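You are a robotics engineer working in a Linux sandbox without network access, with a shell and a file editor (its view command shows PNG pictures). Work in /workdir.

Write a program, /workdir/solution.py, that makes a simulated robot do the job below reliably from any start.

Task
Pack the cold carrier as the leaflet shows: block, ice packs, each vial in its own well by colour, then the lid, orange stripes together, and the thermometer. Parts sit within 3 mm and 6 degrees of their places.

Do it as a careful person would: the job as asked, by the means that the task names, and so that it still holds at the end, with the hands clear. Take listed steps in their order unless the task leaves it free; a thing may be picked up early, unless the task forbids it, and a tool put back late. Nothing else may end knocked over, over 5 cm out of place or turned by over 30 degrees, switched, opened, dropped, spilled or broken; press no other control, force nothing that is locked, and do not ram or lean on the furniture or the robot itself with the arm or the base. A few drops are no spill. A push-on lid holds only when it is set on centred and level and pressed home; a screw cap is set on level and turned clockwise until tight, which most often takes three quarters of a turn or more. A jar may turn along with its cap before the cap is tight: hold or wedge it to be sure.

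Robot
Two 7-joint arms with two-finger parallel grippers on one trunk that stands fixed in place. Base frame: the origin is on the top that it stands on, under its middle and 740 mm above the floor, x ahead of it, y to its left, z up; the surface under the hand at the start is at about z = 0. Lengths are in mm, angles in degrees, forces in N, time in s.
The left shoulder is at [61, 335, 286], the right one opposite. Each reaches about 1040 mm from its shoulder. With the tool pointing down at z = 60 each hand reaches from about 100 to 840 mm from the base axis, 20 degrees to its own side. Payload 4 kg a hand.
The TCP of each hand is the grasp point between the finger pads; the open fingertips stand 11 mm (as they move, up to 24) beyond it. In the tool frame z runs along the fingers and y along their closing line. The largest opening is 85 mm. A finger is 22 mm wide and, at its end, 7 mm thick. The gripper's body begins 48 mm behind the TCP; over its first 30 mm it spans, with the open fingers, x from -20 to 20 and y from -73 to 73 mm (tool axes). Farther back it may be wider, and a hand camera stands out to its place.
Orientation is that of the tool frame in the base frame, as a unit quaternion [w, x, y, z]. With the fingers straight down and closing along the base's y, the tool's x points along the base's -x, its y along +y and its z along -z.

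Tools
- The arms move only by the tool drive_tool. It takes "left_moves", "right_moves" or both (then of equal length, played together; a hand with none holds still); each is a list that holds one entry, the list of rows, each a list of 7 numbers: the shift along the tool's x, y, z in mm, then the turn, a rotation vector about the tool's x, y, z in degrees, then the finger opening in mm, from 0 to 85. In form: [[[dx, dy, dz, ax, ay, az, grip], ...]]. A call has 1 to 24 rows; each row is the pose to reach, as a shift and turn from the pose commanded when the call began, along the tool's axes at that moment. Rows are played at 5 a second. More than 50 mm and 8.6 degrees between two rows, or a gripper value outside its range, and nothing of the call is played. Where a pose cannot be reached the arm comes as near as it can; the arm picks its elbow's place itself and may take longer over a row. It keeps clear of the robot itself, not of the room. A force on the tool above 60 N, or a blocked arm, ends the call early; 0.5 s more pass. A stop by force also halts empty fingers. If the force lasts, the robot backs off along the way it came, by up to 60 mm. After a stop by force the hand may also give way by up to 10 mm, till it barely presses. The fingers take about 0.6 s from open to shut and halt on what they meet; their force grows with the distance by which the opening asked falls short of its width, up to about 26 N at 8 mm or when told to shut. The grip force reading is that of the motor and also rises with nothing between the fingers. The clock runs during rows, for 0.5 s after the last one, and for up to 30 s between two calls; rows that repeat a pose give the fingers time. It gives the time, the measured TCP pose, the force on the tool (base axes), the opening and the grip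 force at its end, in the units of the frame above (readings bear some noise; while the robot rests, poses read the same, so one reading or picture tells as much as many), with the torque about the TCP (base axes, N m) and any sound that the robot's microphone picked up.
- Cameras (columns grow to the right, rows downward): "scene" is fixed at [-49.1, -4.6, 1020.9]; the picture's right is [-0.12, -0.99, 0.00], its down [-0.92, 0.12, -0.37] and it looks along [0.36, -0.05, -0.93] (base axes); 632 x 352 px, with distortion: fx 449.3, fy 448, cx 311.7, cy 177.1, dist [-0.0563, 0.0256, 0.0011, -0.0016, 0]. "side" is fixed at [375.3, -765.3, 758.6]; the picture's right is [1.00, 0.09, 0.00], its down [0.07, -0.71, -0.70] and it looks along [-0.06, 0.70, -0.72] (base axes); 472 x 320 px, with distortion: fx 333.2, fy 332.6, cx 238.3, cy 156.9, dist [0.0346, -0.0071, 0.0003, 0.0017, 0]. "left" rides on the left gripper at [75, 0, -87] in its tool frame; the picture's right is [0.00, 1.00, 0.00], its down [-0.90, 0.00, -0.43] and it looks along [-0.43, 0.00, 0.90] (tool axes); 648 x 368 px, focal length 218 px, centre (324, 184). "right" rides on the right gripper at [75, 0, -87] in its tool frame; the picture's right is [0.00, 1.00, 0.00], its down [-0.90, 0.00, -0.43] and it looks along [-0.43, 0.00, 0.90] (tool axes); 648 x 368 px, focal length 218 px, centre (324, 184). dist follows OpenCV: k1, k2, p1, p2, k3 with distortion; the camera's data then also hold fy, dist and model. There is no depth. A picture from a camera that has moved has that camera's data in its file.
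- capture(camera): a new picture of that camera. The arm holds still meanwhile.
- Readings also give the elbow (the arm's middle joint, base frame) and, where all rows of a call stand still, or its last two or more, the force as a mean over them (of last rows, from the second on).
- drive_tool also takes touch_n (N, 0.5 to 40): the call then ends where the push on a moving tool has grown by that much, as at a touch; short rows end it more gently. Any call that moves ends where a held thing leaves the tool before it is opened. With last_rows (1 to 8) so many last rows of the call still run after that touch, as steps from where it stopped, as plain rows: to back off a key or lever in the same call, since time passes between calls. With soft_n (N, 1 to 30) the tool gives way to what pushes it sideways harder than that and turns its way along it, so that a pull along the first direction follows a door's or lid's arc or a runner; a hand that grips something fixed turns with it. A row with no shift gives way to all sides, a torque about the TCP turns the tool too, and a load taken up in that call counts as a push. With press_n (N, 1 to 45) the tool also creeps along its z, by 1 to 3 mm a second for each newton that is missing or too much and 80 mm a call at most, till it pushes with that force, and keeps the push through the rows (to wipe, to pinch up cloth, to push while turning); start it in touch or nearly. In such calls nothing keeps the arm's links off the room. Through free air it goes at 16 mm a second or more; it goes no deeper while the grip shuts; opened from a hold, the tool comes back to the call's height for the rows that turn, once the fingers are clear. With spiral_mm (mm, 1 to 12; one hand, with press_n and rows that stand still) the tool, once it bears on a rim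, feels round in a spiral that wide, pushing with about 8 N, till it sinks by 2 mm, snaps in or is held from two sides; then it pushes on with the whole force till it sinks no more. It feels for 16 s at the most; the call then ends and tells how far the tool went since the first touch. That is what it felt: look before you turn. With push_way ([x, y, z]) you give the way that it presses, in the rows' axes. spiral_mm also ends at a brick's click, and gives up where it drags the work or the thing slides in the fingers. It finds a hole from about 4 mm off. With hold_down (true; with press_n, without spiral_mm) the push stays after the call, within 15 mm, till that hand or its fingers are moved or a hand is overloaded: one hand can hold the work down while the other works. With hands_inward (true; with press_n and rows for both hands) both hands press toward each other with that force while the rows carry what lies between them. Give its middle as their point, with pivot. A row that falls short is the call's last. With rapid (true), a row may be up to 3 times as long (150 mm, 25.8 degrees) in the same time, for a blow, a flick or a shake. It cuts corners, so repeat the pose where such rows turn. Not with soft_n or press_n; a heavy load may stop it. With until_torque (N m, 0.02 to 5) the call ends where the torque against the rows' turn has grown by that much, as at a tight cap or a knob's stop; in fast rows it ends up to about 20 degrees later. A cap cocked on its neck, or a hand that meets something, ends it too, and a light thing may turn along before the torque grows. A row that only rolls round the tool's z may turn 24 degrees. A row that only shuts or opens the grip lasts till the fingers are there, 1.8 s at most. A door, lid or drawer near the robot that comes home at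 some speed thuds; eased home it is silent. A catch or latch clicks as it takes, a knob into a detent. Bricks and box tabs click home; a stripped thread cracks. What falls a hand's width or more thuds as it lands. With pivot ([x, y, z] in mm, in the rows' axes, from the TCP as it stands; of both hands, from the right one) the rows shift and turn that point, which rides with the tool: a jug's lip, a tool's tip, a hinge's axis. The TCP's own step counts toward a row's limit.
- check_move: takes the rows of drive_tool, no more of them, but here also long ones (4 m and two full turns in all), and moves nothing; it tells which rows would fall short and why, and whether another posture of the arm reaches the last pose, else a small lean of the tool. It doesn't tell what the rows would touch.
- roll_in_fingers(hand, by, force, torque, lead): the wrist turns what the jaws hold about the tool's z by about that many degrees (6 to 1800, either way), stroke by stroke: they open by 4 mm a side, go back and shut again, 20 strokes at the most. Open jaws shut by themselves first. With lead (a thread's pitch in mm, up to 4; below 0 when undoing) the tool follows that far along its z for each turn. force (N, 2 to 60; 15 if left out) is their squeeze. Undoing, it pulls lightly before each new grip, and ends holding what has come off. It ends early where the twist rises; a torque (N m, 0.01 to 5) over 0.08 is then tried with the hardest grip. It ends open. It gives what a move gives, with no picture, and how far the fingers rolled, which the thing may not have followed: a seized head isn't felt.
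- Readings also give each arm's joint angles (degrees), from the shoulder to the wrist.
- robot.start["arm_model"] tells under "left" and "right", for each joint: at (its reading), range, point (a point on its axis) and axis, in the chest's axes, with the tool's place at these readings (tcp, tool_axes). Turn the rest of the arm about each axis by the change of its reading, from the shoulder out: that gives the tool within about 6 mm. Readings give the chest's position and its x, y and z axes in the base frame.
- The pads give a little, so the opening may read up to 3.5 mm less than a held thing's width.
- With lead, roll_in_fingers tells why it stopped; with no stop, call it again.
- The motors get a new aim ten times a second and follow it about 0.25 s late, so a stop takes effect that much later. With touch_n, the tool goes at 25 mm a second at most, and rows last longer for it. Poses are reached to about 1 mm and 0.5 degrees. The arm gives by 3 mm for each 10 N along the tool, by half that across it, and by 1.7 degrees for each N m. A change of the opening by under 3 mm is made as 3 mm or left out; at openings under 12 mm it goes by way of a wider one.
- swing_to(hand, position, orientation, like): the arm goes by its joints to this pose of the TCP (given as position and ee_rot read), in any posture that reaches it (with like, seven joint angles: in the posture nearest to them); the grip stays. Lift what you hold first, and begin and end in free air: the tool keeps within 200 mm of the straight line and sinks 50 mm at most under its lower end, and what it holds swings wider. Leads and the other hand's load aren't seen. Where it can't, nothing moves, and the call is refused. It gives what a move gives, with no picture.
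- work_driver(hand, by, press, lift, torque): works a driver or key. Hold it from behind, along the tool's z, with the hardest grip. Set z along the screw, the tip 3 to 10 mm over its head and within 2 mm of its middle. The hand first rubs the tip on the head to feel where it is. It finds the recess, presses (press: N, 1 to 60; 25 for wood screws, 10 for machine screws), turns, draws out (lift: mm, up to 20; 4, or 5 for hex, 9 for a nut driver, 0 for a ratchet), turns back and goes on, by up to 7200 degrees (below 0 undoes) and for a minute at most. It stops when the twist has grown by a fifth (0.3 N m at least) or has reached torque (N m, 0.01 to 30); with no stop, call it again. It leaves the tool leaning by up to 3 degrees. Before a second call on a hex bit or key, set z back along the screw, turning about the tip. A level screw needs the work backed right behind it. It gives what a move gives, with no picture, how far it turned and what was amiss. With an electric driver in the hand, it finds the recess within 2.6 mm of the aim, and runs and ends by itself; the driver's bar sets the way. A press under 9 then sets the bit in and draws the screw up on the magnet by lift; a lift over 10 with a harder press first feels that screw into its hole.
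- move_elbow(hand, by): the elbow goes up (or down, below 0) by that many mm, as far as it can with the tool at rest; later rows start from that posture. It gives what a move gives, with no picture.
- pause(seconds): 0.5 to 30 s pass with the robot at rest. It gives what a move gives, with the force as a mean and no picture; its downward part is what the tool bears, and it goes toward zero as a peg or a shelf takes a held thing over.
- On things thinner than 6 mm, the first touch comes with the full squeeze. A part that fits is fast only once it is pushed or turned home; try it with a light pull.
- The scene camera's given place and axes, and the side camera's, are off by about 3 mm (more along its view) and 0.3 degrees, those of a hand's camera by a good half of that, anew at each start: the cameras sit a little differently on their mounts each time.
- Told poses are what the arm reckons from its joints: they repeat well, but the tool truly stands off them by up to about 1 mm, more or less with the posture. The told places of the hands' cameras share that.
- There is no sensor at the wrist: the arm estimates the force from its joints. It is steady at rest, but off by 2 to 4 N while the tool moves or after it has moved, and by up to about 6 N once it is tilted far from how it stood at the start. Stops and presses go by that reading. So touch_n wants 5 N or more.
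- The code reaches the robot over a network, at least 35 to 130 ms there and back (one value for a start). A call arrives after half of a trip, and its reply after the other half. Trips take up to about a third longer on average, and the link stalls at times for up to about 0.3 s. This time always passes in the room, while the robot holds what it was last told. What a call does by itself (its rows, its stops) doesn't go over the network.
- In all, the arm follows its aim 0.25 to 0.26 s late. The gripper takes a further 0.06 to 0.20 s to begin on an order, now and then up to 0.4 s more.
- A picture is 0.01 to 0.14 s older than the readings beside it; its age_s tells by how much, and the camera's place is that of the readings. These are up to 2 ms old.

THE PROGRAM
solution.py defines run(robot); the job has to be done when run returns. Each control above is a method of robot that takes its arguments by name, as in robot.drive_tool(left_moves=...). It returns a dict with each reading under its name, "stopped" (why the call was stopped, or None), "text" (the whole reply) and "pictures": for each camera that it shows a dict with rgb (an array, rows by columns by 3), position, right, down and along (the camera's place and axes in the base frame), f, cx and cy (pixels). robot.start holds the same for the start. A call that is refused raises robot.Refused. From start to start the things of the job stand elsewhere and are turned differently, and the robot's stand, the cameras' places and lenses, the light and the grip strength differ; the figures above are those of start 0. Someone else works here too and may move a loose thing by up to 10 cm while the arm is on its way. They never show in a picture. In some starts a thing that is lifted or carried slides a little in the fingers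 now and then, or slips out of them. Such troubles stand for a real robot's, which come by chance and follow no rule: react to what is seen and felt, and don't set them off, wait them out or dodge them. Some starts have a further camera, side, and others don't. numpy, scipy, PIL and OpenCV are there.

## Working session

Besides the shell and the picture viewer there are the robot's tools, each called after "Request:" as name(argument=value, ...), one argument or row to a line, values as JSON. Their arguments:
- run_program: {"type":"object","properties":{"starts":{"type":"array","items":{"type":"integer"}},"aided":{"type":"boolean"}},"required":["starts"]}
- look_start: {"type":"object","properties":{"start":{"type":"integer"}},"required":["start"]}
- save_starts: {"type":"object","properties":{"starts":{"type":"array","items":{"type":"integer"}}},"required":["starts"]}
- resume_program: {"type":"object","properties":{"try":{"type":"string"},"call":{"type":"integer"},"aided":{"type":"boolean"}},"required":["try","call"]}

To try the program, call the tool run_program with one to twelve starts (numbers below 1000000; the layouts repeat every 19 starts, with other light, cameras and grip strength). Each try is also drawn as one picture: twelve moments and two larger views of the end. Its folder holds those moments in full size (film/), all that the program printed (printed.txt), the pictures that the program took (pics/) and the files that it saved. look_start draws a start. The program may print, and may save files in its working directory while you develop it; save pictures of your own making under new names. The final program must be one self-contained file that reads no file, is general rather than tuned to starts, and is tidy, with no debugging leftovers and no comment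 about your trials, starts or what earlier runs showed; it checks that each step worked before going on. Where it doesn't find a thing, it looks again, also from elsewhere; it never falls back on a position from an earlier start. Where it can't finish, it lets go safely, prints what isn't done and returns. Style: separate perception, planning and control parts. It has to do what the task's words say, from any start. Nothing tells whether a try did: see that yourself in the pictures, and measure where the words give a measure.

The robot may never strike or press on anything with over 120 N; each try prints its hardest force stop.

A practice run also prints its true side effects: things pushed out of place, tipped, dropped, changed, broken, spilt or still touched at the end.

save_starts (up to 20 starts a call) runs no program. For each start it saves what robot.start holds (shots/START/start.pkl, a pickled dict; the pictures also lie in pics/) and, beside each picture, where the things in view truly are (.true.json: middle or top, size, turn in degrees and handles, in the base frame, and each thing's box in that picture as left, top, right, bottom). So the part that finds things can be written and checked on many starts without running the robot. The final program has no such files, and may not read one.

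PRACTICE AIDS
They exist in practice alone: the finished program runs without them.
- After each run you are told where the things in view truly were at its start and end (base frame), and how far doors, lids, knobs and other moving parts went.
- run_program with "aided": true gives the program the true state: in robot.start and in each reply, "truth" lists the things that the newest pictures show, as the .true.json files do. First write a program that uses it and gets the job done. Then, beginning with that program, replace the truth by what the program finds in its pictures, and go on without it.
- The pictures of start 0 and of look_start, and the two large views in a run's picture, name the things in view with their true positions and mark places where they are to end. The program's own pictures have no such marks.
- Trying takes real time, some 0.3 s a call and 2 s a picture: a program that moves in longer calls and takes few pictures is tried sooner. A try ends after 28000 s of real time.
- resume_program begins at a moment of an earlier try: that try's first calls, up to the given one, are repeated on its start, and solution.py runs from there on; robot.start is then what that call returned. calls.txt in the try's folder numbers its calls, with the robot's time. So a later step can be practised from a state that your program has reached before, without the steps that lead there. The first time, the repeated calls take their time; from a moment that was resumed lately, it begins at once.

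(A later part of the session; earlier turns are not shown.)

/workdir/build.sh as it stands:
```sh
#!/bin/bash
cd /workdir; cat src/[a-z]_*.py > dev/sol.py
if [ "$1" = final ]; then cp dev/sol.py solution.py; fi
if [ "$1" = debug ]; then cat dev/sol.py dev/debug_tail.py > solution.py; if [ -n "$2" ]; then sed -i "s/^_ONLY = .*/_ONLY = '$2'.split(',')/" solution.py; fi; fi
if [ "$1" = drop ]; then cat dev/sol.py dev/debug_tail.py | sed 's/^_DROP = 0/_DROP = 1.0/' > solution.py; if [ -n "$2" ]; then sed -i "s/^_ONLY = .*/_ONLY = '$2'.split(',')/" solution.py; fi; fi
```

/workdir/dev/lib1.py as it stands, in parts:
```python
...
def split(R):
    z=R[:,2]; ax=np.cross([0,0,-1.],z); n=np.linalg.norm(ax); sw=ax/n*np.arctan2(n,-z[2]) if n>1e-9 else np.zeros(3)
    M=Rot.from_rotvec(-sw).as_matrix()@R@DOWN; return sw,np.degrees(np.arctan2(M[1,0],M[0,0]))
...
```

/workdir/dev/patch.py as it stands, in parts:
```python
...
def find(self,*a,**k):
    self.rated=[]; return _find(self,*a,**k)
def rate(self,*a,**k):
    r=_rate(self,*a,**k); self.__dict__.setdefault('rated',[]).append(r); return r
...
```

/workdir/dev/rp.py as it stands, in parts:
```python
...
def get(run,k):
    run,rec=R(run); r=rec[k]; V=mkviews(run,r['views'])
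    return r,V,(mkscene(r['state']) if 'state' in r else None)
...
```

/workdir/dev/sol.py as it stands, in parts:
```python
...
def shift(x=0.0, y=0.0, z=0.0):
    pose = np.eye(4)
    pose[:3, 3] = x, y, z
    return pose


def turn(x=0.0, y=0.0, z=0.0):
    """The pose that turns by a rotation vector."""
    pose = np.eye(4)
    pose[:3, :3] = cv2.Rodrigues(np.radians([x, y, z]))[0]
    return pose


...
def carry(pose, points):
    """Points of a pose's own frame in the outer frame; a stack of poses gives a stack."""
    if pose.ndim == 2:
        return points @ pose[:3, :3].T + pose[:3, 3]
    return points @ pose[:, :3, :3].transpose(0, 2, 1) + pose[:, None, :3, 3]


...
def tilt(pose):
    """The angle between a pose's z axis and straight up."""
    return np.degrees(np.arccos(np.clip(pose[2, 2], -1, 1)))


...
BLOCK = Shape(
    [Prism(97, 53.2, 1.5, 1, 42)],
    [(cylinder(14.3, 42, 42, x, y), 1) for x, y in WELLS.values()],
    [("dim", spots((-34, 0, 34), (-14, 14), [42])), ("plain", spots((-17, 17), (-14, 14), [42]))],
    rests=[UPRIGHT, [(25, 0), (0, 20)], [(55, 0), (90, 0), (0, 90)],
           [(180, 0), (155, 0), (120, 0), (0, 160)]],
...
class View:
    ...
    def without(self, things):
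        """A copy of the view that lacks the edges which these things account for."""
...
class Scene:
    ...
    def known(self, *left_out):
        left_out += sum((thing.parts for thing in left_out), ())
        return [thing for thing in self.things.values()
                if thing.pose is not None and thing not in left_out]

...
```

```bash
cd /workdir; grep -n " r n\| r swing" runs/045_start306/log.txt | cut -c1-200 | awk '{print}' | tail -75 | head -60; python3 - <<'E'
import re,glob
# how often does an arm flip wrist (joint 6 <0)?
for f in sorted(glob.glob('/workdir/runs/*/log.txt')):
    last={}
    ev=[]
    for l in open(f):
        m=re.match(r'\s+#(\d+) \d+s ([lr])( \w+)? n\d+ (\([^)]*\)).* j\[([^\]]*)\]',l)
        if not m: continue
        j=[int(x) for x in m.group(5).split(',')]
        h=m.group(2)
        if h in last and (last[h][5]>0)!=(j[5]>0):
            ev.append((m.group(1),h,m.group(3),last[h],j))
        last[h]=j
    if ev: 
        print(f.split('/')[-2])
        for e in ev: print('   ',e)
E
```

```text
325:  #378 514s r n9 (454.9,269.7,140.7 l55 y-43) g0 w13.1 F[-2, 0, -1] j[29, 82, -49, 23, -6, 86, 96] 
326:  #381 516s r n3 (408.2,221.2,141.8 l55 y-44) g0 w13.1 F[0, 0, 0] j[18, 73, -50, 54, -7, 69, 98] 
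331:  #383 518s r n3 (408.5,220.5,136.1 l54 y-43) g0 w13.1 F[0, 0, -1] j[18, 73, -50, 54, -7, 69, 99] {'touch_n': 7}
332:  #384 520s r n4 (408.7,219.6,127.8 l54 y-43) g0 w13.1 F[0, 1, -1] j[18, 74, -50, 54, -7, 69, 100] {'touch_n': 7}
333:  #385 523s r n15 (408.0,220.9,91.6 l54 y-43) g0 w13.1 F[-2, 1, 5] j[18, 77, -50, 54, -6, 67, 102] {'touch_n': 7}
334:  #386 525s r n5 (408.0,220.3,150.0 l54 y-43) g0 w13.1 F[-1, 1, -1] j[18, 72, -50, 54, -7, 70, 98] 
335:  #388 526s r n3 (362.2,171.1,147.7 l54 y-44) g0 w13.1 F[0, 0, -1] j[10, 67, -52, 74, -8, 59, 100] 
336:  #391 529s r n9 (455.6,268.7,149.5 l54 y-44) g0 w13.1 F[-1, 0, -2] j[29, 81, -49, 23, -6, 87, 95] 
337:  #394 530s r n3 (407.8,219.6,147.2 l54 y-43) g0 w13.1 F[-1, -1, -1] j[18, 72, -50, 54, -7, 70, 98] 
342:  #396 533s r n5 (408.7,221.2,137.0 l52 y-43) g0 w13.1 F[-2, -1, -1] j[19, 71, -49, 55, -6, 68, 97] {'touch_n': 7}
343:  #397 534s r n5 (408.3,220.4,127.7 l52 y-43) g0 w13.1 F[-1, -1, 0] j[19, 72, -49, 55, -6, 67, 98] {'touch_n': 7}
344:  #398 538s r n15 (408.1,221.1,92.2 l52 y-44) g0 w12.8 F[-1, 0, 1] j[19, 76, -49, 55, -6, 66, 100] {'touch_n': 7} STOP row 15 (right hand): touch
346:  #399 539s r n1 (408.1,221.0,92.0 l52 y-44) g27 w27.2 F[-1, -1, 0] j[19, 76, -49, 55, -6, 66, 100] 
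347:  #400 540s r n4 (407.5,221.0,142.3 l52 y-44) g27 w27.2 F[-1, 0, -1] j[19, 71, -49, 54, -6, 69, 97] 
349:  #402 544s r n13 (393.4,235.4,155.6 l0 y-60) g60 w59.9 F[0, -2, 0] j[53, 57, -20, 45, 17, 80, 53] 
350:  #405 545s r n3 (332.1,200.3,155.1 l0 y-60) g60 w59.9 F[2, -1, -1] j[53, 48, -21, 65, 16, 70, 47] 
355:  #408 552s r n23 (331.4,-559.5,322.0 l0 y-180) g60 w59.9 F[2, 0, 1] j[-14, 7, 30, 97, -3, 77, 44] 
356:  #409 553s r n1 (330.3,-559.6,320.6 l0 y180) g60 w59.9 F[2, -1, 0] j[-14, 7, 30, 98, -3, 76, 45] 
476:  #543 710s r n23 (315.5,60.4,99.9 l0 y-60) g35 w35.3 F[0, -2, 0] j[44, 37, -19, 98, 16, 48, 49] 
477:  #544 711s r n1 (315.8,60.3,100.3 l0 y-60) g35 w35.3 F[0, -2, 0] j[44, 37, -19, 98, 16, 47, 49] 
478:  #547 712s r n3 (376.8,96.1,101.1 l0 y-60) g35 w35.3 F[1, 0, 0] j[42, 44, -19, 85, 16, 54, 54] 
481:  #550 716s r n10 (385.5,72.4,51.6 l35 y-67) g35 w35.3 F[1, 0, 0] j[4, 56, -43, 103, 0, 25, 82] 
482:  #551 718s r n6 (385.8,72.4,38.8 l35 y-67) g35 w34.7 F[-1, 1, 0] j[4, 58, -43, 103, 1, 23, 83] {'touch_n': 9}
483:  #552 720s r n6 (385.9,72.3,26.2 l35 y-67) g35 w35.3 F[0, 0, 0] j[5, 59, -42, 103, 1, 22, 83] {'touch_n': 9}
484:  #553 720s r n1 (385.9,72.3,26.2 l35 y-67) g0 w12.8 F[0, 0, 0] j[5, 59, -42, 103, 1, 22, 83] 
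486:  #555 726s r n23 (440.7,124.6,159.8 l43 y178) g0 w12.8 F[-1, 0, 0] j[12, 41, -31, 103, -48, 22, 8] 
487:  #556 730s r n19 (488.5,171.9,140.9 l55 y77) g0 w12.8 F[-1, 0, 0] j[15, 48, -30, 105, -122, 19, -14] 
488:  #559 732s r n7 (358.6,202.2,155.6 l55 y77) g0 w12.8 F[-1, -1, 1] j[38, 38, -17, 120, -151, 30, -1] 
489:  #562 734s r n5 (423.9,187.3,140.0 l55 y77) g0 w12.8 F[0, 1, 0] j[28, 43, -20, 114, -138, 27, -7] 
494:  #564 737s r n4 (423.2,188.7,132.1 l50 y76) g0 w12.8 F[0, 0, 0] j[28, 43, -23, 111, -135, 18, -10] {'touch_n': 7}
495:  #565 738s r n5 (423.2,188.7,122.6 l50 y77) g0 w12.8 F[-1, 0, 1] j[28, 44, -21, 111, -136, 20, -9] {'touch_n': 7}
496:  #566 740s r n15 (423.9,189.3,117.9 l50 y77) g0 w12.8 F[-1, 0, 2] j[29, 44, -20, 111, -136, 21, -9] {'touch_n': 7} STOP row 5 (right hand): touch
497:  #567 741s r n3 (423.4,190.8,125.5 l50 y77) g0 w12.8 F[-1, 0, 1] j[29, 43, -21, 111, -136, 19, -10] 
498:  #568 745s r n16 (423.9,191.0,92.5 l50 y77) g0 w12.8 F[0, 2, 0] j[32, 47, -16, 111, -139, 25, -7] {'touch_n': 7} STOP row 14 (right hand): touch
500:  #569 746s r n1 (424.4,191.3,94.9 l50 y76) g27 w27.2 F[-1, 1, 0] j[32, 47, -17, 111, -138, 24, -8] 
501:  #570 747s r n4 (424.4,192.2,144.2 l50 y77) g27 w27.2 F[0, 0, 0] j[27, 42, -24, 110, -132, 16, -14] 
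503:  #572 751s r n16 (427.9,210.4,159.7 l0 y120) g60 w59.9 F[1, 0, -1] j[40, 64, -58, 44, -130, -89, 44] 
504:  #575 752s r n3 (368.3,174.5,159.5 l0 y120) g60 w59.9 F[1, 0, 0] j[34, 58, -60, 65, -132, -81, 33] 
508:  #578 758s r n23 (330.3,-559.6,321.7 l0 y-180) g60 w59.9 F[1, -2, -1] j[-82, 63, -125, 96, -124, -118, 150] 
562:  #641 846s r n20 (459.9,-279.0,118.7 l0 y90) g54 w54.0 F[1, -2, 0] j[-32, 44, -63, 109, -133, -57, 38] 
563:  #644 847s r n3 (389.3,-280.1,118.9 l0 y90) g54 w54.0 F[0, -1, -1] j[-37, 37, -66, 122, -134, -51, 33] 
566:  #647 863s r n23 (400.3,-280.7,50.1 l45 y167) g54 w54.0 F[-1, 0, -1] j[-32, 85, -76, 82, -137, -100, 120] 
567:  #648 864s r n1 (400.8,-281.9,51.2 l45 y167) g54 w54.0 F[-1, 0, -1] j[-32, 84, -76, 82, -137, -100, 120] 
568:  #649 866s r n6 (401.0,-282.0,37.9 l45 y167) g54 w54.0 F[0, 0, -1] j[-32, 86, -76, 82, -136, -100, 120] {'touch_n': 9}
569:  #650 867s r n6 (400.7,-281.3,25.5 l45 y167) g54 w54.0 F[0, 0, -2] j[-32, 86, -75, 82, -135, -99, 121] {'touch_n': 9}
570:  #651 868s r n1 (400.7,-281.3,25.5 l45 y167) g0 w31.1 F[0, 0, -2] j[-32, 86, -75, 82, -135, -99, 121] 
574:  #655 870s r n5 (400.5,-281.0,96.0 l45 y167) g0 w31.1 F[-1, -1, -2] j[-32, 80, -78, 82, -140, -103, 119] 
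575:  #657 872s r n5 (400.6,-281.9,166.0 l45 y167) g0 w31.1 F[0, 0, -1] j[-32, 74, -82, 80, -146, -108, 117] 
577:  #659 874s r n3 (400.4,-281.8,200.9 l45 y167) g44 w44.5 F[0, -1, -2] j[-32, 71, -83, 78, -149, -111, 116]  {'heard': 'thud'}
578:  #660 875s r n1 (400.4,-282.0,200.7 l45 y167) g0 w0.0 F[0, -1, -2] j[-32, 71, -83, 78, -149, -111, 117] 
583:  #662 878s r n11 (333.6,-349.4,190.1 l0 y-180) g85 w85.1 F[1, 0, 0] j[-61, 55, -108, 124, -128, -84, 114] 
584:  #665 879s r n4 (444.2,-349.1,189.2 l0 y-180) g85 w85.1 F[1, -1, 0] j[-50, 60, -98, 107, -121, -88, 122] 
585:  #668 881s r n5 (443.4,-208.8,189.6 l0 y180) g85 w85.1 F[0, -2, -1] j[-29, 56, -92, 104, -124, -84, 107] 
586:  #671 882s r n4 (333.6,-209.7,190.0 l0 y-180) g85 w85.1 F[2, -1, 0] j[-34, 49, -100, 121, -130, -77, 94] 
589:  #674 902s r n17 (483.4,-290.8,119.1 l0 y90) g54 w54.4 F[1, -1, 0] j[-34, 48, -66, 105, -130, -62, 39] 
590:  #677 903s r n3 (413.1,-291.3,118.3 l0 y90) g54 w54.4 F[1, -1, 0] j[-39, 43, -70, 118, -130, -56, 33] 
593:  #680 920s r n23 (425.0,-294.0,51.0 l45 y165) g54 w54.4 F[-1, -1, -2] j[-32, 84, -75, 76, -137, -102, 123] 
594:  #681 921s r n6 (425.0,-294.8,38.1 l45 y165) g54 w54.4 F[0, -1, -2] j[-32, 85, -75, 76, -136, -102, 123] {'touch_n': 9}
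595:  #682 923s r n6 (424.6,-294.7,25.5 l45 y165) g54 w54.4 F[-1, 0, -2] j[-32, 86, -74, 76, -135, -101, 124] {'touch_n': 9}
596:  #683 924s r n1 (424.6,-294.9,25.7 l45 y165) g0 w31.7 F[0, -1, -1] j[-31, 87, -74, 76, -135, -101, 124] 
015_start3
    ('77', 'r', None, [77, -7, 125, 111, -29, 46, -72], [84, -66, 115, 132, -38, -24, -73])
    ('90', 'r', None, [97, -80, 114, 134, -30, -45, -80], [99, -3, 138, 114, -46, 36, -108])
    ('102', 'r', None, [100, -13, 64, 111, 22, 46, 63], [89, 44, 39, 117, -1, -12, 143])
016_start2
    ('372', 'l', None, [28, 48, -39, 79, 32, 64, 108], [88, 53, 52, 137, 30, -51, 127])
    ('380', 'l', None, [87, 58, 50, 137, 27, -55, 127], [42, 8, -11, 125, 7, 33, 48])
026_start117
    ('340', 'r', None, [139, -41, 150, 90, 24, 55, -147], [103, -58, 134, 128, 14, -16, -126])
    ('350', 'r', None, [104, -61, 137, 128, 16, -20, -126], [78, -28, 72, 105, 26, 61, -98])
033_start149
    ('404', 'r', None, [-13, 39, -2, 88, 1, 53, -109], [-71, 65, -57, 124, -30, -15, -79])
    ('409', 'r', None, [-71, 69, -56, 123, -28, -17, -78], [-42, 27, -53, 114, -1, 32, -54])
038_start168
    ('385', 'r', None, [-20, 40, -13, 87, 10, 54, -116], [-63, 59, -49, 128, -8, -25, -114])
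    ('390', 'r', None, [-63, 64, -47, 128, -6, -28, -112], [-45, 28, -62, 115, 18, 31, -82])
044_start301
    ('256', 'r', None, [67, 51, 3, 62, -2, 67, 26], [38, 44, -26, 109, -17, -1, 48])
    ('261', 'r', None, [39, 50, -26, 110, -15, -7, 49], [40, 41, -25, 109, -17, 2, 46])
    ('297', 'l', None, [90, 48, 31, 92, 38, 31, -99], [102, 47, 68, 130, 51, -11, -106])
    ('300', 'l', None, [102, 47, 68, 130, 51, -11, -106], [95, 42, 43, 112, 50, 15, -109])
    ('423', 'r', None, [76, 50, 6, 95, 32, 50, -133], [-40, 52, -65, 125, 2, 0, -110])
    ('427', 'r', None, [-42, 60, -65, 124, 3, 0, -108], [-53, 61, -67, 127, 5, 6, -104])
    ('430', 'r', None, [-53, 61, -67, 127, 5, 6, -104], [-40, 58, -66, 136, -1, -12, -107])
    ('438', 'r', None, [-40, 60, -66, 136, -1, -14, -105], [23, 31, -20, 95, 13, 56, -138])
045_start305
    ('121', 'r', None, [41, 43, -30, 84, 24, 60, 104], [96, 47, 52, 141, 32, -50, 132])
    ('128', 'r', None, [97, 43, 53, 141, 33, -46, 132], [33, 38, -30, 96, 22, 53, 108])
    ('134', 'r', None, [41, 44, -29, 83, 23, 60, 105], [93, 46, 49, 142, 32, -51, 135])
    ('141', 'r', None, [94, 42, 51, 141, 35, -47, 134], [40, 6, -20, 124, 4, 40, 37])
    ('549', 'r', None, [-43, 41, -67, 133, 147, 4, 87], [-59, 31, -70, 129, 148, -15, 88])
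    ('571', 'r', ' swing_to', [-107, 20, -98, 116, 151, -54, 86], [-20, 2, -20, 97, 1, 81, 0])
    ('955', 'r', None, [8, 26, -21, 122, -37, 16, -15], [-32, 76, -74, 134, -48, -35, -59])
    ('980', 'r', ' swing_to', [-57, 46, -115, 96, -138, -104, 125], [-20, 2, -20, 97, 1, 81, 0])
    ('989', 'r', None, [-5, 14, -19, 128, -54, 18, 19], [44, 38, -42, 116, -82, -68, -126])
045_start306
    ('572', 'r', None, [27, 42, -24, 110, -132, 16, -14], [40, 64, -58, 44, -130, -89, 44])
045_start307
    ('219', 'l', None, [10, 73, -54, 91, 20, 1, 50], [10, 75, -54, 90, 20, 0, 51])
    ('223', 'l', None, [10, 76, -54, 90, 21, 0, 52], [70, 31, -12, 100, 52, 39, 56])
    ('815', 'r', None, [-47, 48, -48, 88, 39, 62, -161], [-61, 52, -34, 132, 12, -32, -143])
    ('823', 'r', None, [-77, 30, -56, 126, 10, -2, -149], [-72, 47, -76, 96, 48, 67, -48])
    ('843', 'r', None, [-40, 44, -39, 90, 31, 58, -158], [-72, 57, -44, 125, 31, -12, -142])
    ('848', 'r', None, [-70, 60, -40, 124, 31, -16, -139], [-60, 48, -89, 117, 48, 45, -101])
```

```bash
cd /workdir; ls runs/045_start306 | head; sed -n 688,700p runs/045_start306/calls.txt | cut -c1-200; sed -n '/#980 /,/#1010 /p' runs/045_start305/log.txt | cut -c1-200 | head -40
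cat > dev/swingtest.py <<'E'
import numpy as np
from scipy.spatial.transform import Rotation
def q(yaw, lean=0):
    R = Rotation.from_euler('z', yaw, degrees=True) * Rotation.from_matrix(np.diag([-1.,1,-1])) * Rotation.from_euler('y', lean, degrees=True)
    x,y,z,w = R.as_quat().tolist()
    return [w,x,y,z]
E0=[0,5,0,95,0,80,0]
def run(robot):
    print(robot.start['right_joint angles'], robot.start['right_position'])
    for pos, yaw, like in [((380,-333,350),180,E0), ((380,-333,500),180,E0), ((450,-333,450),180,E0), ((380,-333,350),90,E0), ((380,-333,350),-90,E0), ((330,-560,320),180,E0), ((380,-333,350),180,None), ((380,-333,350),180,E0), ((380,-333,500),180,E0)]:
        try:
            k = dict(like=like) if like else {}
            r = robot.swing_to(hand='right', position=list(pos), orientation=q(yaw), **k)
            print(pos, yaw, like, 'OK', r['right_joint angles'], r['right_position'], r['time_s'], r['stopped'])
            if like: break
        except robot.Refused as e:
            print(pos, yaw, like, 'refused', e)
E
cp dev/swingtest.py solution.py
```

```text
calls.txt
film
film.png
log.txt
pics
printed.txt
rec.pkl
solution.py
688 926.3 s check_move
689 927.9 s drive_tool
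690 928.0 s check_move
691 929.5 s drive_tool
692 929.7 s check_move
693 931.2 s drive_tool
694 932.7 s drive_tool
695 934.1 s drive_tool
696 935.4 s drive_tool
697 936.8 s drive_tool
698 938.1 s drive_tool
699 939.4 s drive_tool
700 940.8 s drive_tool
  #980 1527s r swing_to n1 (379.9,-332.9,349.6 l0 y-180) g0 w54.4 F[1, -2, 0] j[-20, 2, -20, 97, 1, 81, 0] {'hand': 'right', 'position': [380.0, -333.0, 350.0], 'orientation': [0.0, 1.0, -6.1232339957
  #982 1532s r n23 (501.0,-333.6,139.1 l35 y-91) g54 w54.4 F[0, -2, 0] j[-39, 41, -26, 98, -21, 57, 120] 
  #983 1534s r n3 (500.8,-335.4,54.8 l35 y-91) g54 w54.4 F[0, -1, -2] j[-39, 50, -25, 100, -19, 46, 124] 
  #984 1535s r n6 (501.0,-334.3,42.4 l35 y-91) g54 w54.4 F[-1, -2, 1] j[-39, 52, -25, 100, -19, 45, 125] {'touch_n': 9}
  #985 1537s r n6 (501.3,-335.0,30.5 l35 y-91) g54 w54.4 F[1, -2, -1] j[-39, 53, -25, 100, -19, 43, 125] {'touch_n': 9}
  #986 1539s r n1 (501.3,-335.2,30.5 l35 y-91) g0 w31.2 F[1, -2, -1] j[-39, 53, -25, 100, -19, 43, 125] 
== insert right thermometer
  #988 1544s r n23 (460.7,-149.2,195.0 l34 y158) g0 w31.2 F[0, -2, -2] j[-5, 14, -19, 128, -54, 18, 19] 
  #989 1549s r n23 (409.6,88.8,195.6 l53 y29) g0 w31.2 F[1, -2, -1] j[44, 38, -42, 116, -82, -68, -126] 
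  #990 1551s r n3 (404.2,109.4,195.2 l55 y12) g0 w31.2 F[2, -2, -1] j[48, 41, -41, 113, -83, -72, -137] 
  #993 1553s r n7 (372.6,274.9,195.3 l55 y31) g0 w31.2 F[0, -2, -2] j[53, 49, -42, 96, -74, -62, -120] 
  #996 1555s r n7 (388.0,191.7,196.6 l55 y11) g0 w31.2 F[2, -3, -2] j[56, 47, -40, 97, -86, -76, -129] 
load[106] kept 0.44 slid 0.50 foot moved [0.5 0.1 0.1] turn [ 0.   0.1 -0. ] [402.5,194.9,161.5 t0.4 y-169.0] err(-0.5,-0.1,-0.5) true t0 y-47.0 0.1s
find[107] lid ok 0.64/0.09 hint 0.64 [445.0,146.1,87.9 t0.1 y101.0] err(-1.0,0.1,-1.1) true t0 y101.0  1.1s
   place (386.3,191.7,137.0 l55 y11)
  #998 1558s r n5 (386.4,192.4,184.4 l55 y11) g0 w31.2 F[1, -3, -1] j[56, 49, -40, 97, -85, -76, -131] {'touch_n': 7}
  #999 1560s r n4 (386.1,191.8,176.0 l55 y11) g0 w31.2 F[1, -2, 0] j[57, 50, -39, 98, -84, -76, -132] {'touch_n': 7}
  #1000 1564s r n18 (386.7,192.3,136.4 l55 y10) g0 w31.2 F[1, -2, -1] j[57, 54, -38, 99, -80, -76, -137] {'touch_n': 7} STOP row 17 (right hand): touch
== let_go right 
  #1001 1564s r n1 (385.7,192.0,136.3 l55 y10) g46 w46.4 F[2, -2, -1] j[58, 54, -38, 99, -80, -76, -138] 
  #1002 1566s r n4 (385.9,191.6,186.5 l55 y10) g46 w46.4 F[2, -2, -1] j[56, 48, -40, 98, -85, -76, -131] 
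== verify right thermometer
  #1004 1569s r n12 (401.3,195.7,195.6 l0 y-0) g60 w60.4 F[1, -2, 0] j[38, 60, -60, 50, -131, -90, -80] 
  #1007 1570s r n3 (401.3,125.3,197.2 l0 y0) g60 w60.4 F[0, -1, -1] j[27, 54, -63, 67, -134, -83, -83] 
find[108] lid ok 0.68/0.07 hint 0.68 [444.8,146.8,88.2 t0.1 y101.2] err(-1.2,0.8,-0.8) true t0 y101.0  0.7s
find[109] thermometer ok 0.55/0.00 hint 0.55 [400.6,195.5,102.2 t0.0 y-46.6] err(-1.4,0.5,0.2) true t0 y-47.0 needle -147.8 0.1s
== carry_out thermometer
  #1010 1577s r n23 (347.8,-395.1,320.0 l0 y-137) g60 w60.4 F[0, -1, -1] j[-94, 15, -95, 104, -165, -78, -142] 
```

Request:
resume_program(
  try="045_start306",
  call=694,
  aided=true,
)

```text
start 306: the program ran to its end; ended at 937 s after 9 calls; force stops 0; side effects: cc probe is still touched; picture: runs/046_start306/film.png
truly, at the start (base frame, mm): cold carrier base middle [422.0, 193.0, 26.0], turned -2.0 degrees; cold block middle [450.0, -43.0, 37.0], turned 138.0 degrees; cold carrier lid middle [446.0, 419.0, 63.0], turned -91.0 degrees; frozen vial middle [362.0, -33.0, 29.0], turned -90.0 degrees; frozen vial middle [362.0, -108.0, 29.0], turned -90.0 degrees; frozen vial middle [362.0, -183.0, 29.0], turned -90.0 degrees; frozen vial middle [297.0, -33.0, 29.0], turned -90.0 degrees; frozen vial middle [222.0, -98.0, 6.0], turned 101.0 degrees; frozen vial middle [196.0, -181.0, 25.0], turned -135.0 degrees; ice pack middle [307.0, 471.0, 37.0], turned -91.0 degrees; ice pack middle [306.0, 371.0, 37.0], turned -91.0 degrees; dial thermometer middle [390.0, -278.0, 24.0], turned 44.0 degrees; teal t-shirt middle [404.0, 680.0, 49.0], its own corners (two of the hem, then the upper outer ends) [[413.0, 587.0, 10.0], [385.0, 690.0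, 7.0], [534.0, 599.0, 17.0], [344.0, 612.0, 6.0]], the middle of its top edge [436.0, 789.0, 10.0], 12% lying open; laundry basket middle [427.0, 688.0, 43.0], turned 0.0 degrees; ice pack board middle [386.0, 420.0, 8.0], turned -91.0 degrees; vial board middle [387.0, -108.0, 19.0], turned -90.0 degrees
truly, at the end (base frame, mm): cold carrier base middle [394.0, 222.0, 26.0], turned 1.0 degrees; cold block middle [395.0, 222.0, 45.0], turned -178.0 degrees; cold carrier lid middle [394.0, 221.0, 89.0], turned 2.0 degrees; frozen vial middle [396.0, 207.0, 65.0], turned -59.0 degrees; frozen vial middle [429.0, 208.0, 65.0], turned 87.0 degrees; frozen vial middle [360.0, 234.0, 65.0], turned 125.0 degrees; frozen vial middle [394.0, 236.0, 65.0], turned -31.0 degrees; frozen vial middle [428.0, 237.0, 65.0], turned 44.0 degrees; frozen vial middle [361.0, 206.0, 65.0], turned -77.0 degrees; ice pack middle [327.0, 221.0, 49.0], turned -178.0 degrees; ice pack middle [462.0, 225.0, 49.0], turned 2.0 degrees; dial thermometer middle [373.0, -333.0, 340.0], turned 66.0 degrees; teal t-shirt middle [404.0, 680.0, 49.0], its own corners (two of the hem, then the upper outer ends) [[413.0, 587.0, 10.0], [385.0, 690.0, 7.0], [534.0, 599.0, 17.0], [344.0, 612.0, 6.0]], the middle of its top edge [436.0, 789.0, 10.0], 12% lying open; laundry basket middle [427.0, 688.0, 43.0], turned 0.0 degrees; ice pack board middle [386.0, 420.0, 8.0], turned -91.0 degrees; vial board middle [387.0, -108.0, 19.0], turned -90.0 degrees
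[-27.6, 40.0, -41.4, 71.4, -175.0, -117.5, 150.1] [383.0, -335.5, 325.9]
(380, -333, 350) 180 [0, 5, 0, 95, 0, 80, 0] refused it found no way there; nothing moved
(380, -333, 500) 180 [0, 5, 0, 95, 0, 80, 0] refused it found no way there; nothing moved
(450, -333, 450) 180 [0, 5, 0, 95, 0, 80, 0] refused it found no way there; nothing moved
(380, -333, 350) 90 [0, 5, 0, 95, 0, 80, 0] refused it found no way there; nothing moved
(380, -333, 350) -90 [0, 5, 0, 95, 0, 80, 0] refused it found no way there; nothing moved
(330, -560, 320) 180 [0, 5, 0, 95, 0, 80, 0] refused it found no way there; nothing moved
(380, -333, 350) 180 None OK [-59.1, 42.5, -112.2, 95.9, -140.5, -100.2, 128.6] [380.7, -332.9, 350.3] 936.9 None
(380, -333, 350) 180 [0, 5, 0, 95, 0, 80, 0] refused it found no way there; nothing moved
(380, -333, 500) 180 [0, 5, 0, 95, 0, 80, 0] refused it found no way there; nothing moved
```

```bash
cd /workdir; cat src/b_things.py | sed -n 1,146p; grep -n "find\[.*block\|MISHAP" runs/045_start305/log.txt | cut -c1-170 | head -50; cat dev/rp.py dev/ed.py
```

```text
# ======================================================================================
# The things of the job. Each has its frame in the middle of its foot, with z up.
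# ======================================================================================

UPRIGHT = [(0, 0)]


@dataclass(eq=False)
class Shape:
    solids: list                                 # prisms that make up its body
    marks: list = field(default_factory=list)    # (flat prism, 1 if darker inside, -1 if lighter)
    patches: list = field(default_factory=list)  # (colour, points that show it)
    rests: list = (UPRIGHT,)                     # groups of tilts (about x, y), likeliest first
    steady: tuple = ((0, 0),)                    # tilts in which to set it down, best first
    sinks: tuple = (0,)                          # how deep it may stand in a board
    sure: float = 0.45                           # the share of edges that leaves no doubt
    seams: tuple = ()                            # heights at which solids meet without an edge
    marks_only: bool = False                     # the solids' edges are not to be seen
    outlines: dict = field(default_factory=dict)

    def __post_init__(self):
        self.skin = np.vstack([solid.surface(min(12.0, solid.half.max())) for solid in self.solids])
        self.middle = (self.skin.min(axis=0) + self.skin.max(axis=0)) / 2
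        self.height = self.skin[:, 2].max()
        self.girth = np.ptp(self.skin[:, :2], axis=0).min()
        self.reach = norm(self.skin - self.middle, axis=1).max()
        self.round = not any(solid.core.any() for solid in self.solids)
        self.probes = self.middle + self.reach * spots(*([[0], [0], (-1, 1)] if self.round
                                                         else [(-1, 1), [0], (0, 1)]))


@dataclass(eq=False)
class Thing:
    name: str
    shape: Shape
    pose: np.ndarray = None
    last_place: np.ndarray = None                # where it was when it was lost
    confirmed: bool = False                      # it has been seen since it was last let go
    turn_known: bool = False                     # of the thermometer: its needle has been seen
    doubtful: bool = False                       # the pictures bear its pose out only weakly
    refuted: list = field(default_factory=list)  # places where it seemed to be but wasn't
    parts: tuple = ()                            # other things that its shape takes in

    @property
    def middle(self):
        return carry(self.pose, self.shape.middle)


WELLS = {"green": (-34, 14), "red": (0, 14), "white": (34, 14),
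         "yellow": (-34, -14), "black": (0, -14), "blue": (34, -14)}
SLOTS = (-68, 68)
PORT = (56, 34)
BOARD_TOP = 16
HUB_HEIGHT, NEEDLE_ANGLE = 48.5, 31.2

BASE = Shape(
    [Prism(195.1, 115.1, 11.3, 0.7, 41.7), Prism(170.2, 89.2, 2.3, 41.7, 52)],
    [(Prism(99.4, 55.2, 0, 51.5, 51.5), 1), (Prism(160, 6, 0, 42.4, 42.4, y=-53), 0)]
    + [(Prism(19.3, 57, 0, 51.5, 51.5, x=x), 1) for x in SLOTS],
    [("orange", spots((-70, -35, 0, 35, 70), [-53], [42.5])),
     ("dark", spots((-70, 0, 70), (-36, 36), [52]))])
BLOCK = Shape(
    [Prism(97, 53.2, 1.5, 1, 42)],
    [(cylinder(14.3, 42, 42, x, y), 1) for x, y in WELLS.values()],
    [("dim", spots((-34, 0, 34), (-14, 14), [42])), ("plain", spots((-17, 17), (-14, 14), [42]))],
    rests=[UPRIGHT, [(25, 0), (0, 20)], [(55, 0), (90, 0), (0, 90)],
           [(180, 0), (155, 0), (120, 0), (0, 160)]],
    steady=((0, 0), (0, 90), (90, 0), (180, 0)))
ICE_PACK = Shape(
    [Prism(17.9, 55.6, 5, 2.5, 63.5)],
    patches=[("ice", spots((-5, 5), (-22, 0, 22), (20, 40, 60)))],
    rests=[UPRIGHT, [(0, 90), (90, 0)], [(0, 35), (0, 70), (45, 0)]],
    steady=((0, 0), (90, 0), (0, 90)), sinks=(0, 12), sure=0.4)
LID = Shape(
    [Prism(196, 116, 12.8, 0, 69.3), Prism(58, 15.1, 2.2, 70, 92.5)],
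    [(cylinder(18.5, 69.8, 69.8, *PORT), -1), (cylinder(6, 69.8, 69.8, *PORT), 1)],
    [("navy", spots((-88, -50, 88), (-48, 0, 48), [70])), ("dark", spots((-20, 0, 20), [0], [92])),
     ("plain", spots((52, 60), (30, 38), [70]))],
    rests=[UPRIGHT, [(18, 0), (-18, 0), (0, 14), (0, -14)]])
VIAL = [cylinder(13, 39, 50), cylinder(12.4, 12, 37), cylinder(12, 1.5, 12)]
VIALS = {colour: Shape(
    VIAL, seams=(12, 37, 39) if colour == "white" else (),
    patches=[("plain", spots([0], [0], (43, 49))) if colour == "white" else
             (colour, spots([0], [0], (16, 24, 31, 43, 49)))],
    rests=[UPRIGHT, [(90, 0)], [(180, 0), (60, 0), (120, 0)]],
    steady=((0, 0), (90, 0)), sinks=(0, 12), sure=0.4)
    for colour in WELLS}
THERMOMETER = Shape(
    [cylinder(32, 34, 48, bevel=1.5), cylinder(4, 0.5, 36, bevel=2)],
    [(cylinder(28.8, 48, 48), -1)],
    rests=[UPRIGHT + [(180, 0)], [(90, 0)], [(40, 0), (68, 0)]],
    steady=((90, 0), (180, 0)), sinks=(12,), sure=0.4)
BOARD = Shape(
    [Prism(260, 280, 6, 0, 15.5)],
    patches=[("cream", np.vstack([spots((-120, 120), (-130, -65, 0, 65, 130), [16]),
                                  spots((-60, 0, 60), (-130, 130), [16])]))])
VIAL_HOLES = Shape(
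    BOARD.solids, [(cylinder(14.5, 16, 16, x, y), 1) for x in (-75, 0, 75) for y in (-25, -90)],
    marks_only=True)
VIAL_BOARD = Shape(BOARD.solids + [cylinder(16, 16, 38, 75, 75)], VIAL_HOLES.marks, BOARD.patches)
BASKET = Shape(
    [Prism(286, 214, 20, 0, 92)],
    [(Prism(286, 214, 20, 85, 85), -1), (Prism(277, 205, 16, 85, 85), 1)],
    [("teal", spots((-60, 0), (-40, 0, 40), [55]))], marks_only=True)
LEAFLET = Shape(
    [Prism(420, 300, 0, -100, 0, y=150)], [(Prism(420, 300, 0, 0, 0, y=150), -1)],
    [("cream", spots((-205, -70, 70, 205), (5, 50), [0]))], marks_only=True)
# Finer shapes for what shows only from as near as a thing in the fingers is, or from the side.
CLOSE_UPS = {
    ICE_PACK: Shape([Prism(17.9, 55.6, 5, 0, 66, bevel=2.3)], patches=ICE_PACK.patches),
    THERMOMETER: Shape(THERMOMETER.solids,
                       THERMOMETER.marks + [(cylinder(2.6, HUB_HEIGHT, HUB_HEIGHT), 1)])}
# A thermometer that stands face up: its side mirrors what is round it and shows no lower rim.
DIAL = Shape(THERMOMETER.solids, CLOSE_UPS[THERMOMETER].marks, seams=(34,))
# A block whose wells don't face up, and the wells alone.
BLANK_BLOCK = Shape(BLOCK.solids, BLOCK.marks, [("plain", spots((-25, 25), [0], [6]))])
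BLOCK_WELLS = Shape(BLOCK.solids, BLOCK.marks, marks_only=True)
# The carrier with everything in it that goes under the lid.
PACKED = Shape(
    BASE.solids + [Prism(97, 53.2, 1.5, 52, 66)]
    + [Prism(17.9, 55.6, 5, 52, 80, x=x) for x in SLOTS]
    + [cylinder(12.8, 66, 90, *well) for well in WELLS.values()],
    BASE.marks[1:2], BASE.patches[1:] + [("ice", spots(SLOTS, (-18, 0, 18), [80]))])
LEAFLET_STANCE = shift(z=5) @ turn(z=-90) @ turn(x=60)

# The leaflet: each part in its order, with its seat in the frame of the carrier's base, the part
# that has the hole for it, and how deep it goes into that hole.
Step = collections.namedtuple("Step", "seat support depth")
STEPS = {"block": Step(shift(z=24), "base", 28),
         "first ice pack": Step(shift(SLOTS[0], 0, 16), "base", 36),
         "second ice pack": Step(shift(SLOTS[1], 0, 16), "base", 36),
         **{f"{colour} vial": Step(shift(*well, 40), "block", 26)
            for colour, well in WELLS.items()},
         "lid": Step(shift(z=42), "base", 10),
         "thermometer": Step(shift(*PORT, 78), "lid", 35)}


def symmetries(shape):
    """The turns that leave a shape looking the same."""
    if shape.round:
        return [turn(z=angle) for angle in range(0, 360, 15)]
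    halves = {LID: [], BLOCK: [turn(z=180)], ICE_PACK: [turn(z=180), turn(x=180), turn(y=180)]}
    return [shift(*shape.middle) @ turned @ shift(*-shape.middle)
            for turned in [np.eye(4)] + halves[shape]]


27:find[6] block ok 0.48/0.32 hint 0.00 [449.3,-16.4,37.6 t0.0 y-169.6] err(-0.7,0.6,0.6) true t0 y-170.0  4.6s
41:find[16] block ok 0.72/0.44 hint 0.72 [451.0,-17.2,35.7 t0.0 y-169.6] err(1.0,-0.2,-1.3) true t0 y-170.0  0.8s
51:!! MISHAP the block has slipped
60:find[17] block ok 0.39/0.36 hint 0.00 [322.0,118.1,29.1 t180.0 y73.2] err(-7.0,2.1,2.1) true t90 y-107.0 DOUBT  6.6s
64:find[18] block ok 0.46/0.42 hint 0.42 [324.1,117.7,30.5 t180.0 y74.0] err(-4.9,1.7,3.5) true t90 y-107.0  0.9s
68:find[19] block ok 0.45/0.41 hint 0.41 [323.7,117.6,31.0 t180.0 y73.9] err(-5.3,1.6,4.0) true t90 y-107.0  1.0s
75:!! MISHAP the fingers didn't close on the block
83:find[20] block ok 0.47/0.26 hint 0.14 [338.3,118.8,32.3 t180.0 y63.4] err(7.3,-1.2,5.3) true t90 y-117.0  0.8s
91:!! MISHAP the fingers didn't close on the block
101:find[21] block ok 0.50/0.34 hint 0.21 [346.7,116.7,31.4 t180.0 y54.5] err(4.7,-2.3,4.4) true t90 y-126.0  1.1s
108:!! MISHAP the fingers didn't close on the block
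115:find[22] block ok 0.48/0.29 hint 0.47 [347.4,116.0,30.9 t180.0 y56.0] err(4.4,-2.0,3.9) true t90 y-124.0  1.2s
122:!! MISHAP the fingers didn't close on the block
132:find[23] block ok 0.44/0.32 hint 0.44 [350.2,114.5,32.3 t176.5 y56.0] err(6.2,-2.5,5.3) true t90 y-122.0  1.0s
139:!! MISHAP the fingers didn't close on the block
146:find[24] block ok 0.44/0.26 hint 0.44 [350.7,113.5,32.0 t174.3 y58.4] err(5.7,-1.5,5.0) true t90 y-121.0  1.0s
153:!! MISHAP the fingers didn't close on the block
160:find[25] block ok 0.49/0.39 hint 0.39 [347.0,114.4,26.8 t90.0 y62.1] err(1.0,0.4,-0.2) true t90 y-118.0  2.3s
177:find[26] block ok 0.51/0.26 hint 0.38 [258.2,119.9,46.2 t90.0 y6.0] err(0.2,-0.1,-2.8) true t90 y45.0  2.6s
194:find[27] block ok 0.48/0.34 hint 0.48 [441.3,-59.8,37.3 t0.0 y-135.1] err(0.3,-0.8,0.3) true t0 y45.0  0.8s
217:find[31] block ok 0.74/0.00 hint 0.74 [447.9,146.5,45.5 t0.0 y-79.4] err(0.9,-0.5,0.5) true t0 y101.0  0.1s
232:!! MISHAP the first ice pack has slipped
242:!! MISHAP the first ice pack can't be taken where it seems to be
295:!! MISHAP the second ice pack has slipped
352:!! MISHAP the green vial has slipped
442:!! MISHAP the white vial has slipped
584:!! MISHAP the yellow vial has slipped
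636:!! MISHAP the black vial has slipped
681:!! MISHAP the left hand has no way to [442. -41.  66.]
732:!! MISHAP the blue vial has slipped
788:!! MISHAP the lid has slipped
840:!! MISHAP the thermometer has slipped
import sys; sys.path.insert(0,'/workdir/dev')
import pickle, json, glob, os, time
from sol import *
import sol
from tv import draw, crop
_C={}
import patch
def picture(run,cap):
    n,h=cap; d='/workdir/runs/%s/'%run
    if ('p',run) not in _C:
        L=[l for l in open(d+'calls.txt') if l[:1].isdigit()]; off=int(L[-1].split()[0])-int(open(d+'printed.txt').read().split('calls ')[-1].split()[0])
        caps=[int(l.split()[0])-off for l in L if 'capture' in l]
        fs=sorted((f[:-4] for f in glob.glob(d+'pics/*.png') if not os.path.basename(f).startswith('000')),key=lambda f:int(os.path.basename(f).split('_')[0]))
        _C['p',run]=dict(zip(caps[-len(fs):],fs))
    f=_C['p',run][n]
    p=json.load(open(f+'.json')); p['rgb']=cv2.imread(f+'.png')[:,:,::-1].copy(); return p
def shape_of(name): return Scene().things[name].shape
def mkviews(run,descs):
    out=[]
    for d in descs:
        v=View(picture(run,d['cap']),d['camera'],d['opening']); v.distance=d['distance']; v.cap=d['cap']
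        if d['load']: v=v.past(Thing(d['load'][0],shape_of(d['load'][0]),d['load'][1]))
        out.append(v)
    return out
def mkscene(state):
    S=Scene()
    for n,(p,vb,tk,db,rf) in state.items():
        t=S.things[n]; t.pose,t.turn_known,t.doubtful,t.refuted=p,tk,db,list(rf)
        if vb: t.shape=VIAL_BOARD
    return S
def R(run):
    run=os.path.basename(glob.glob('/workdir/runs/%s*'%run)[0])
    if run not in _C: _C[run]=pickle.load(open('/workdir/runs/%s/rec.pkl'%run,'rb'))
    return run,_C[run]
def get(run,k):
    run,rec=R(run); r=rec[k]; V=mkviews(run,r['views'])
    return r,V,(mkscene(r['state']) if 'state' in r else None)
def tile(ims,cols):
    h=max(i.shape[0] for i in ims); w=max(i.shape[1] for i in ims); rows=-(-len(ims)//cols)
    out=np.zeros((rows*h,cols*w,3),'u1')
    for k,i in enumerate(ims): out[k//cols*h:k//cols*h+i.shape[0],k%cols*w:k%cols*w+i.shape[1]]=i
    return out
if __name__=='__main__':
    # rp.py run k k k : redo finds/loads and draw
    ims=[]
    for k in map(int,sys.argv[2:]):
        r,V,S=get(sys.argv[1],k)
        if r['kind']=='find':
            th=S.things[r['name']]; ok=S.find(th,V,r['area'],r['hints']); sc,p=max(S.rated,key=lambda q:q[0]); T=Thing(th.name,th.shape,p); O=S.known(th)
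            print(k,r['name'],ok,round(sc,2),np.round(judge(th.shape,p,V,O),2),np.round(judge(th.shape,p,[v.without(O) for v in V],O),2))
        else:
            T=Thing(r['name'],shape_of(r['name']),r['pose']); p=measure_load(T,V,r['opening'],-r['tool'][2,:3]); O=[]
            print(k,r['name'],p is not None)
            if p is not None: T.pose=p
        for v in V[-4:]:
            if v.shows(T.middle).any() or r['kind']=='load': ims.append(crop(v,T,O,330))
    cv2.imwrite('/workdir/view/rp.png',tile(ims,4))
def sub(p,a,b,n=1):
    p='/workdir/'+p; s=open(p).read(); assert s.count(a)>=1,(p,a); assert n==0 or s.count(a)==1,(p,a,s.count(a)); open(p,'w').write(s.replace(a,b))
def between(p,a,b,new):
    p='/workdir/'+p; s=open(p).read(); i=s.index(a); j=s.index(b,i+1) if b else len(s); open(p,'w').write(s[:i]+new+s[j:])
A,B,C,D,E,F,G=['src/'+n+'.py' for n in('a_geometry','b_things','c_perception','d_scene','e_planning','f_control','g_job')]
```

```bash
cd /workdir; export OMP_NUM_THREADS=1 OPENBLAS_NUM_THREADS=1; cat dev/patch.py; cat > dev/t1.py <<'E'
from rp import *
for run,ks in (('045_start305',range(17,27)),):
  for k in ks:
    r,V,S=get(run,k); th=S.things['block']
    t=time.time(); ok=S.find(th,V,r['area'],r['hints']); O=S.known(th); bare=[v.without(O) for v in V]
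    p=th.pose; s0=S.rate(th,p,V,bare)[0]
    out=[]
    for a in (90,-90):
        g=p@shift(*BLOCK.middle)@turn(x=a)@shift(*-BLOCK.middle)
        s,q=S.rate(th,g,V,bare); out.append('%.2f t%.0f %s'%(s,tilt(q),np.round(carry(q,BLOCK.middle),1)))
    tr=[t for t in r['truth'] if t['name']=='cold block']
    print(k,ok,'%.2f t%.0f %s'%(s0,tilt(p),np.round(th.middle,1)),out,tr and (tr[0]['centre'],tr[0].get('tilt')))
E
./build.sh; cd dev; python3 t1.py
```

```text
import sol
_find,_rate=sol.Scene.find,sol.Scene.rate
def find(self,*a,**k):
    self.rated=[]; return _find(self,*a,**k)
def rate(self,*a,**k):
    r=_rate(self,*a,**k); self.__dict__.setdefault('rated',[]).append(r); return r
sol.Scene.find,sol.Scene.rate=find,rate
17 True 0.39 t180 [322.  118.1  29.1] ['0.21 t90 [320.8 118.5  23.6]', '0.21 t90 [320.9 118.5  23.6]'] ([329.0, 116.0, 27.0], 90)
18 True 0.42 t180 [324.1 117.7  30.5] ['0.25 t90 [326.3 118.3  22.4]', '0.25 t90 [326.3 118.3  22.4]'] ([329.0, 116.0, 27.0], 90)
19 True 0.41 t180 [323.7 117.6  31. ] ['0.18 t90 [322.7 116.7  35. ]', '0.23 t90 [323.9 116.7  33.4]'] ([329.0, 116.0, 27.0], 90)
20 True 0.47 t180 [338.3 118.8  32.3] ['0.20 t90 [338.7 118.8  37.9]', '0.16 t90 [337.4 118.8  31.3]'] ([331.0, 120.0, 27.0], 90)
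21 True 0.50 t180 [346.7 116.7  31.4] ['0.18 t90 [346.8 116.7  29.7]', '0.20 t90 [348.2 115.4  30. ]'] ([342.0, 119.0, 27.0], 90)
22 True 0.48 t180 [347.4 116.   30.9] ['0.22 t90 [347.3 115.   29.6]', '0.30 t90 [348.5 115.   26. ]'] ([343.0, 118.0, 27.0], 90)
23 True 0.44 t176 [350.2 114.5  32.3] ['0.31 t90 [347.  116.8  32.2]', '0.29 t90 [350.1 115.8  35.5]'] ([344.0, 117.0, 27.0], 90)
24 True 0.44 t174 [350.7 113.5  32. ] ['0.27 t90 [349.7 113.4  25.8]', '0.27 t90 [349.9 113.4  25.9]'] ([345.0, 115.0, 27.0], 90)
25 True 0.49 t90 [347.  114.4  26.8] ['0.25 t176 [347.8 112.9  25.3]', '0.25 t177 [347.4 112.9  24.7]'] ([346.0, 114.0, 27.0], 90)
26 True 0.38 t90 [258.2 119.9  46.2] ['0.11 t90 [259.7 119.4  47.4]', '0.12 t90 [259.4 119.3  45.9]'] ([258.0, 120.0, 49.0], 90)
```

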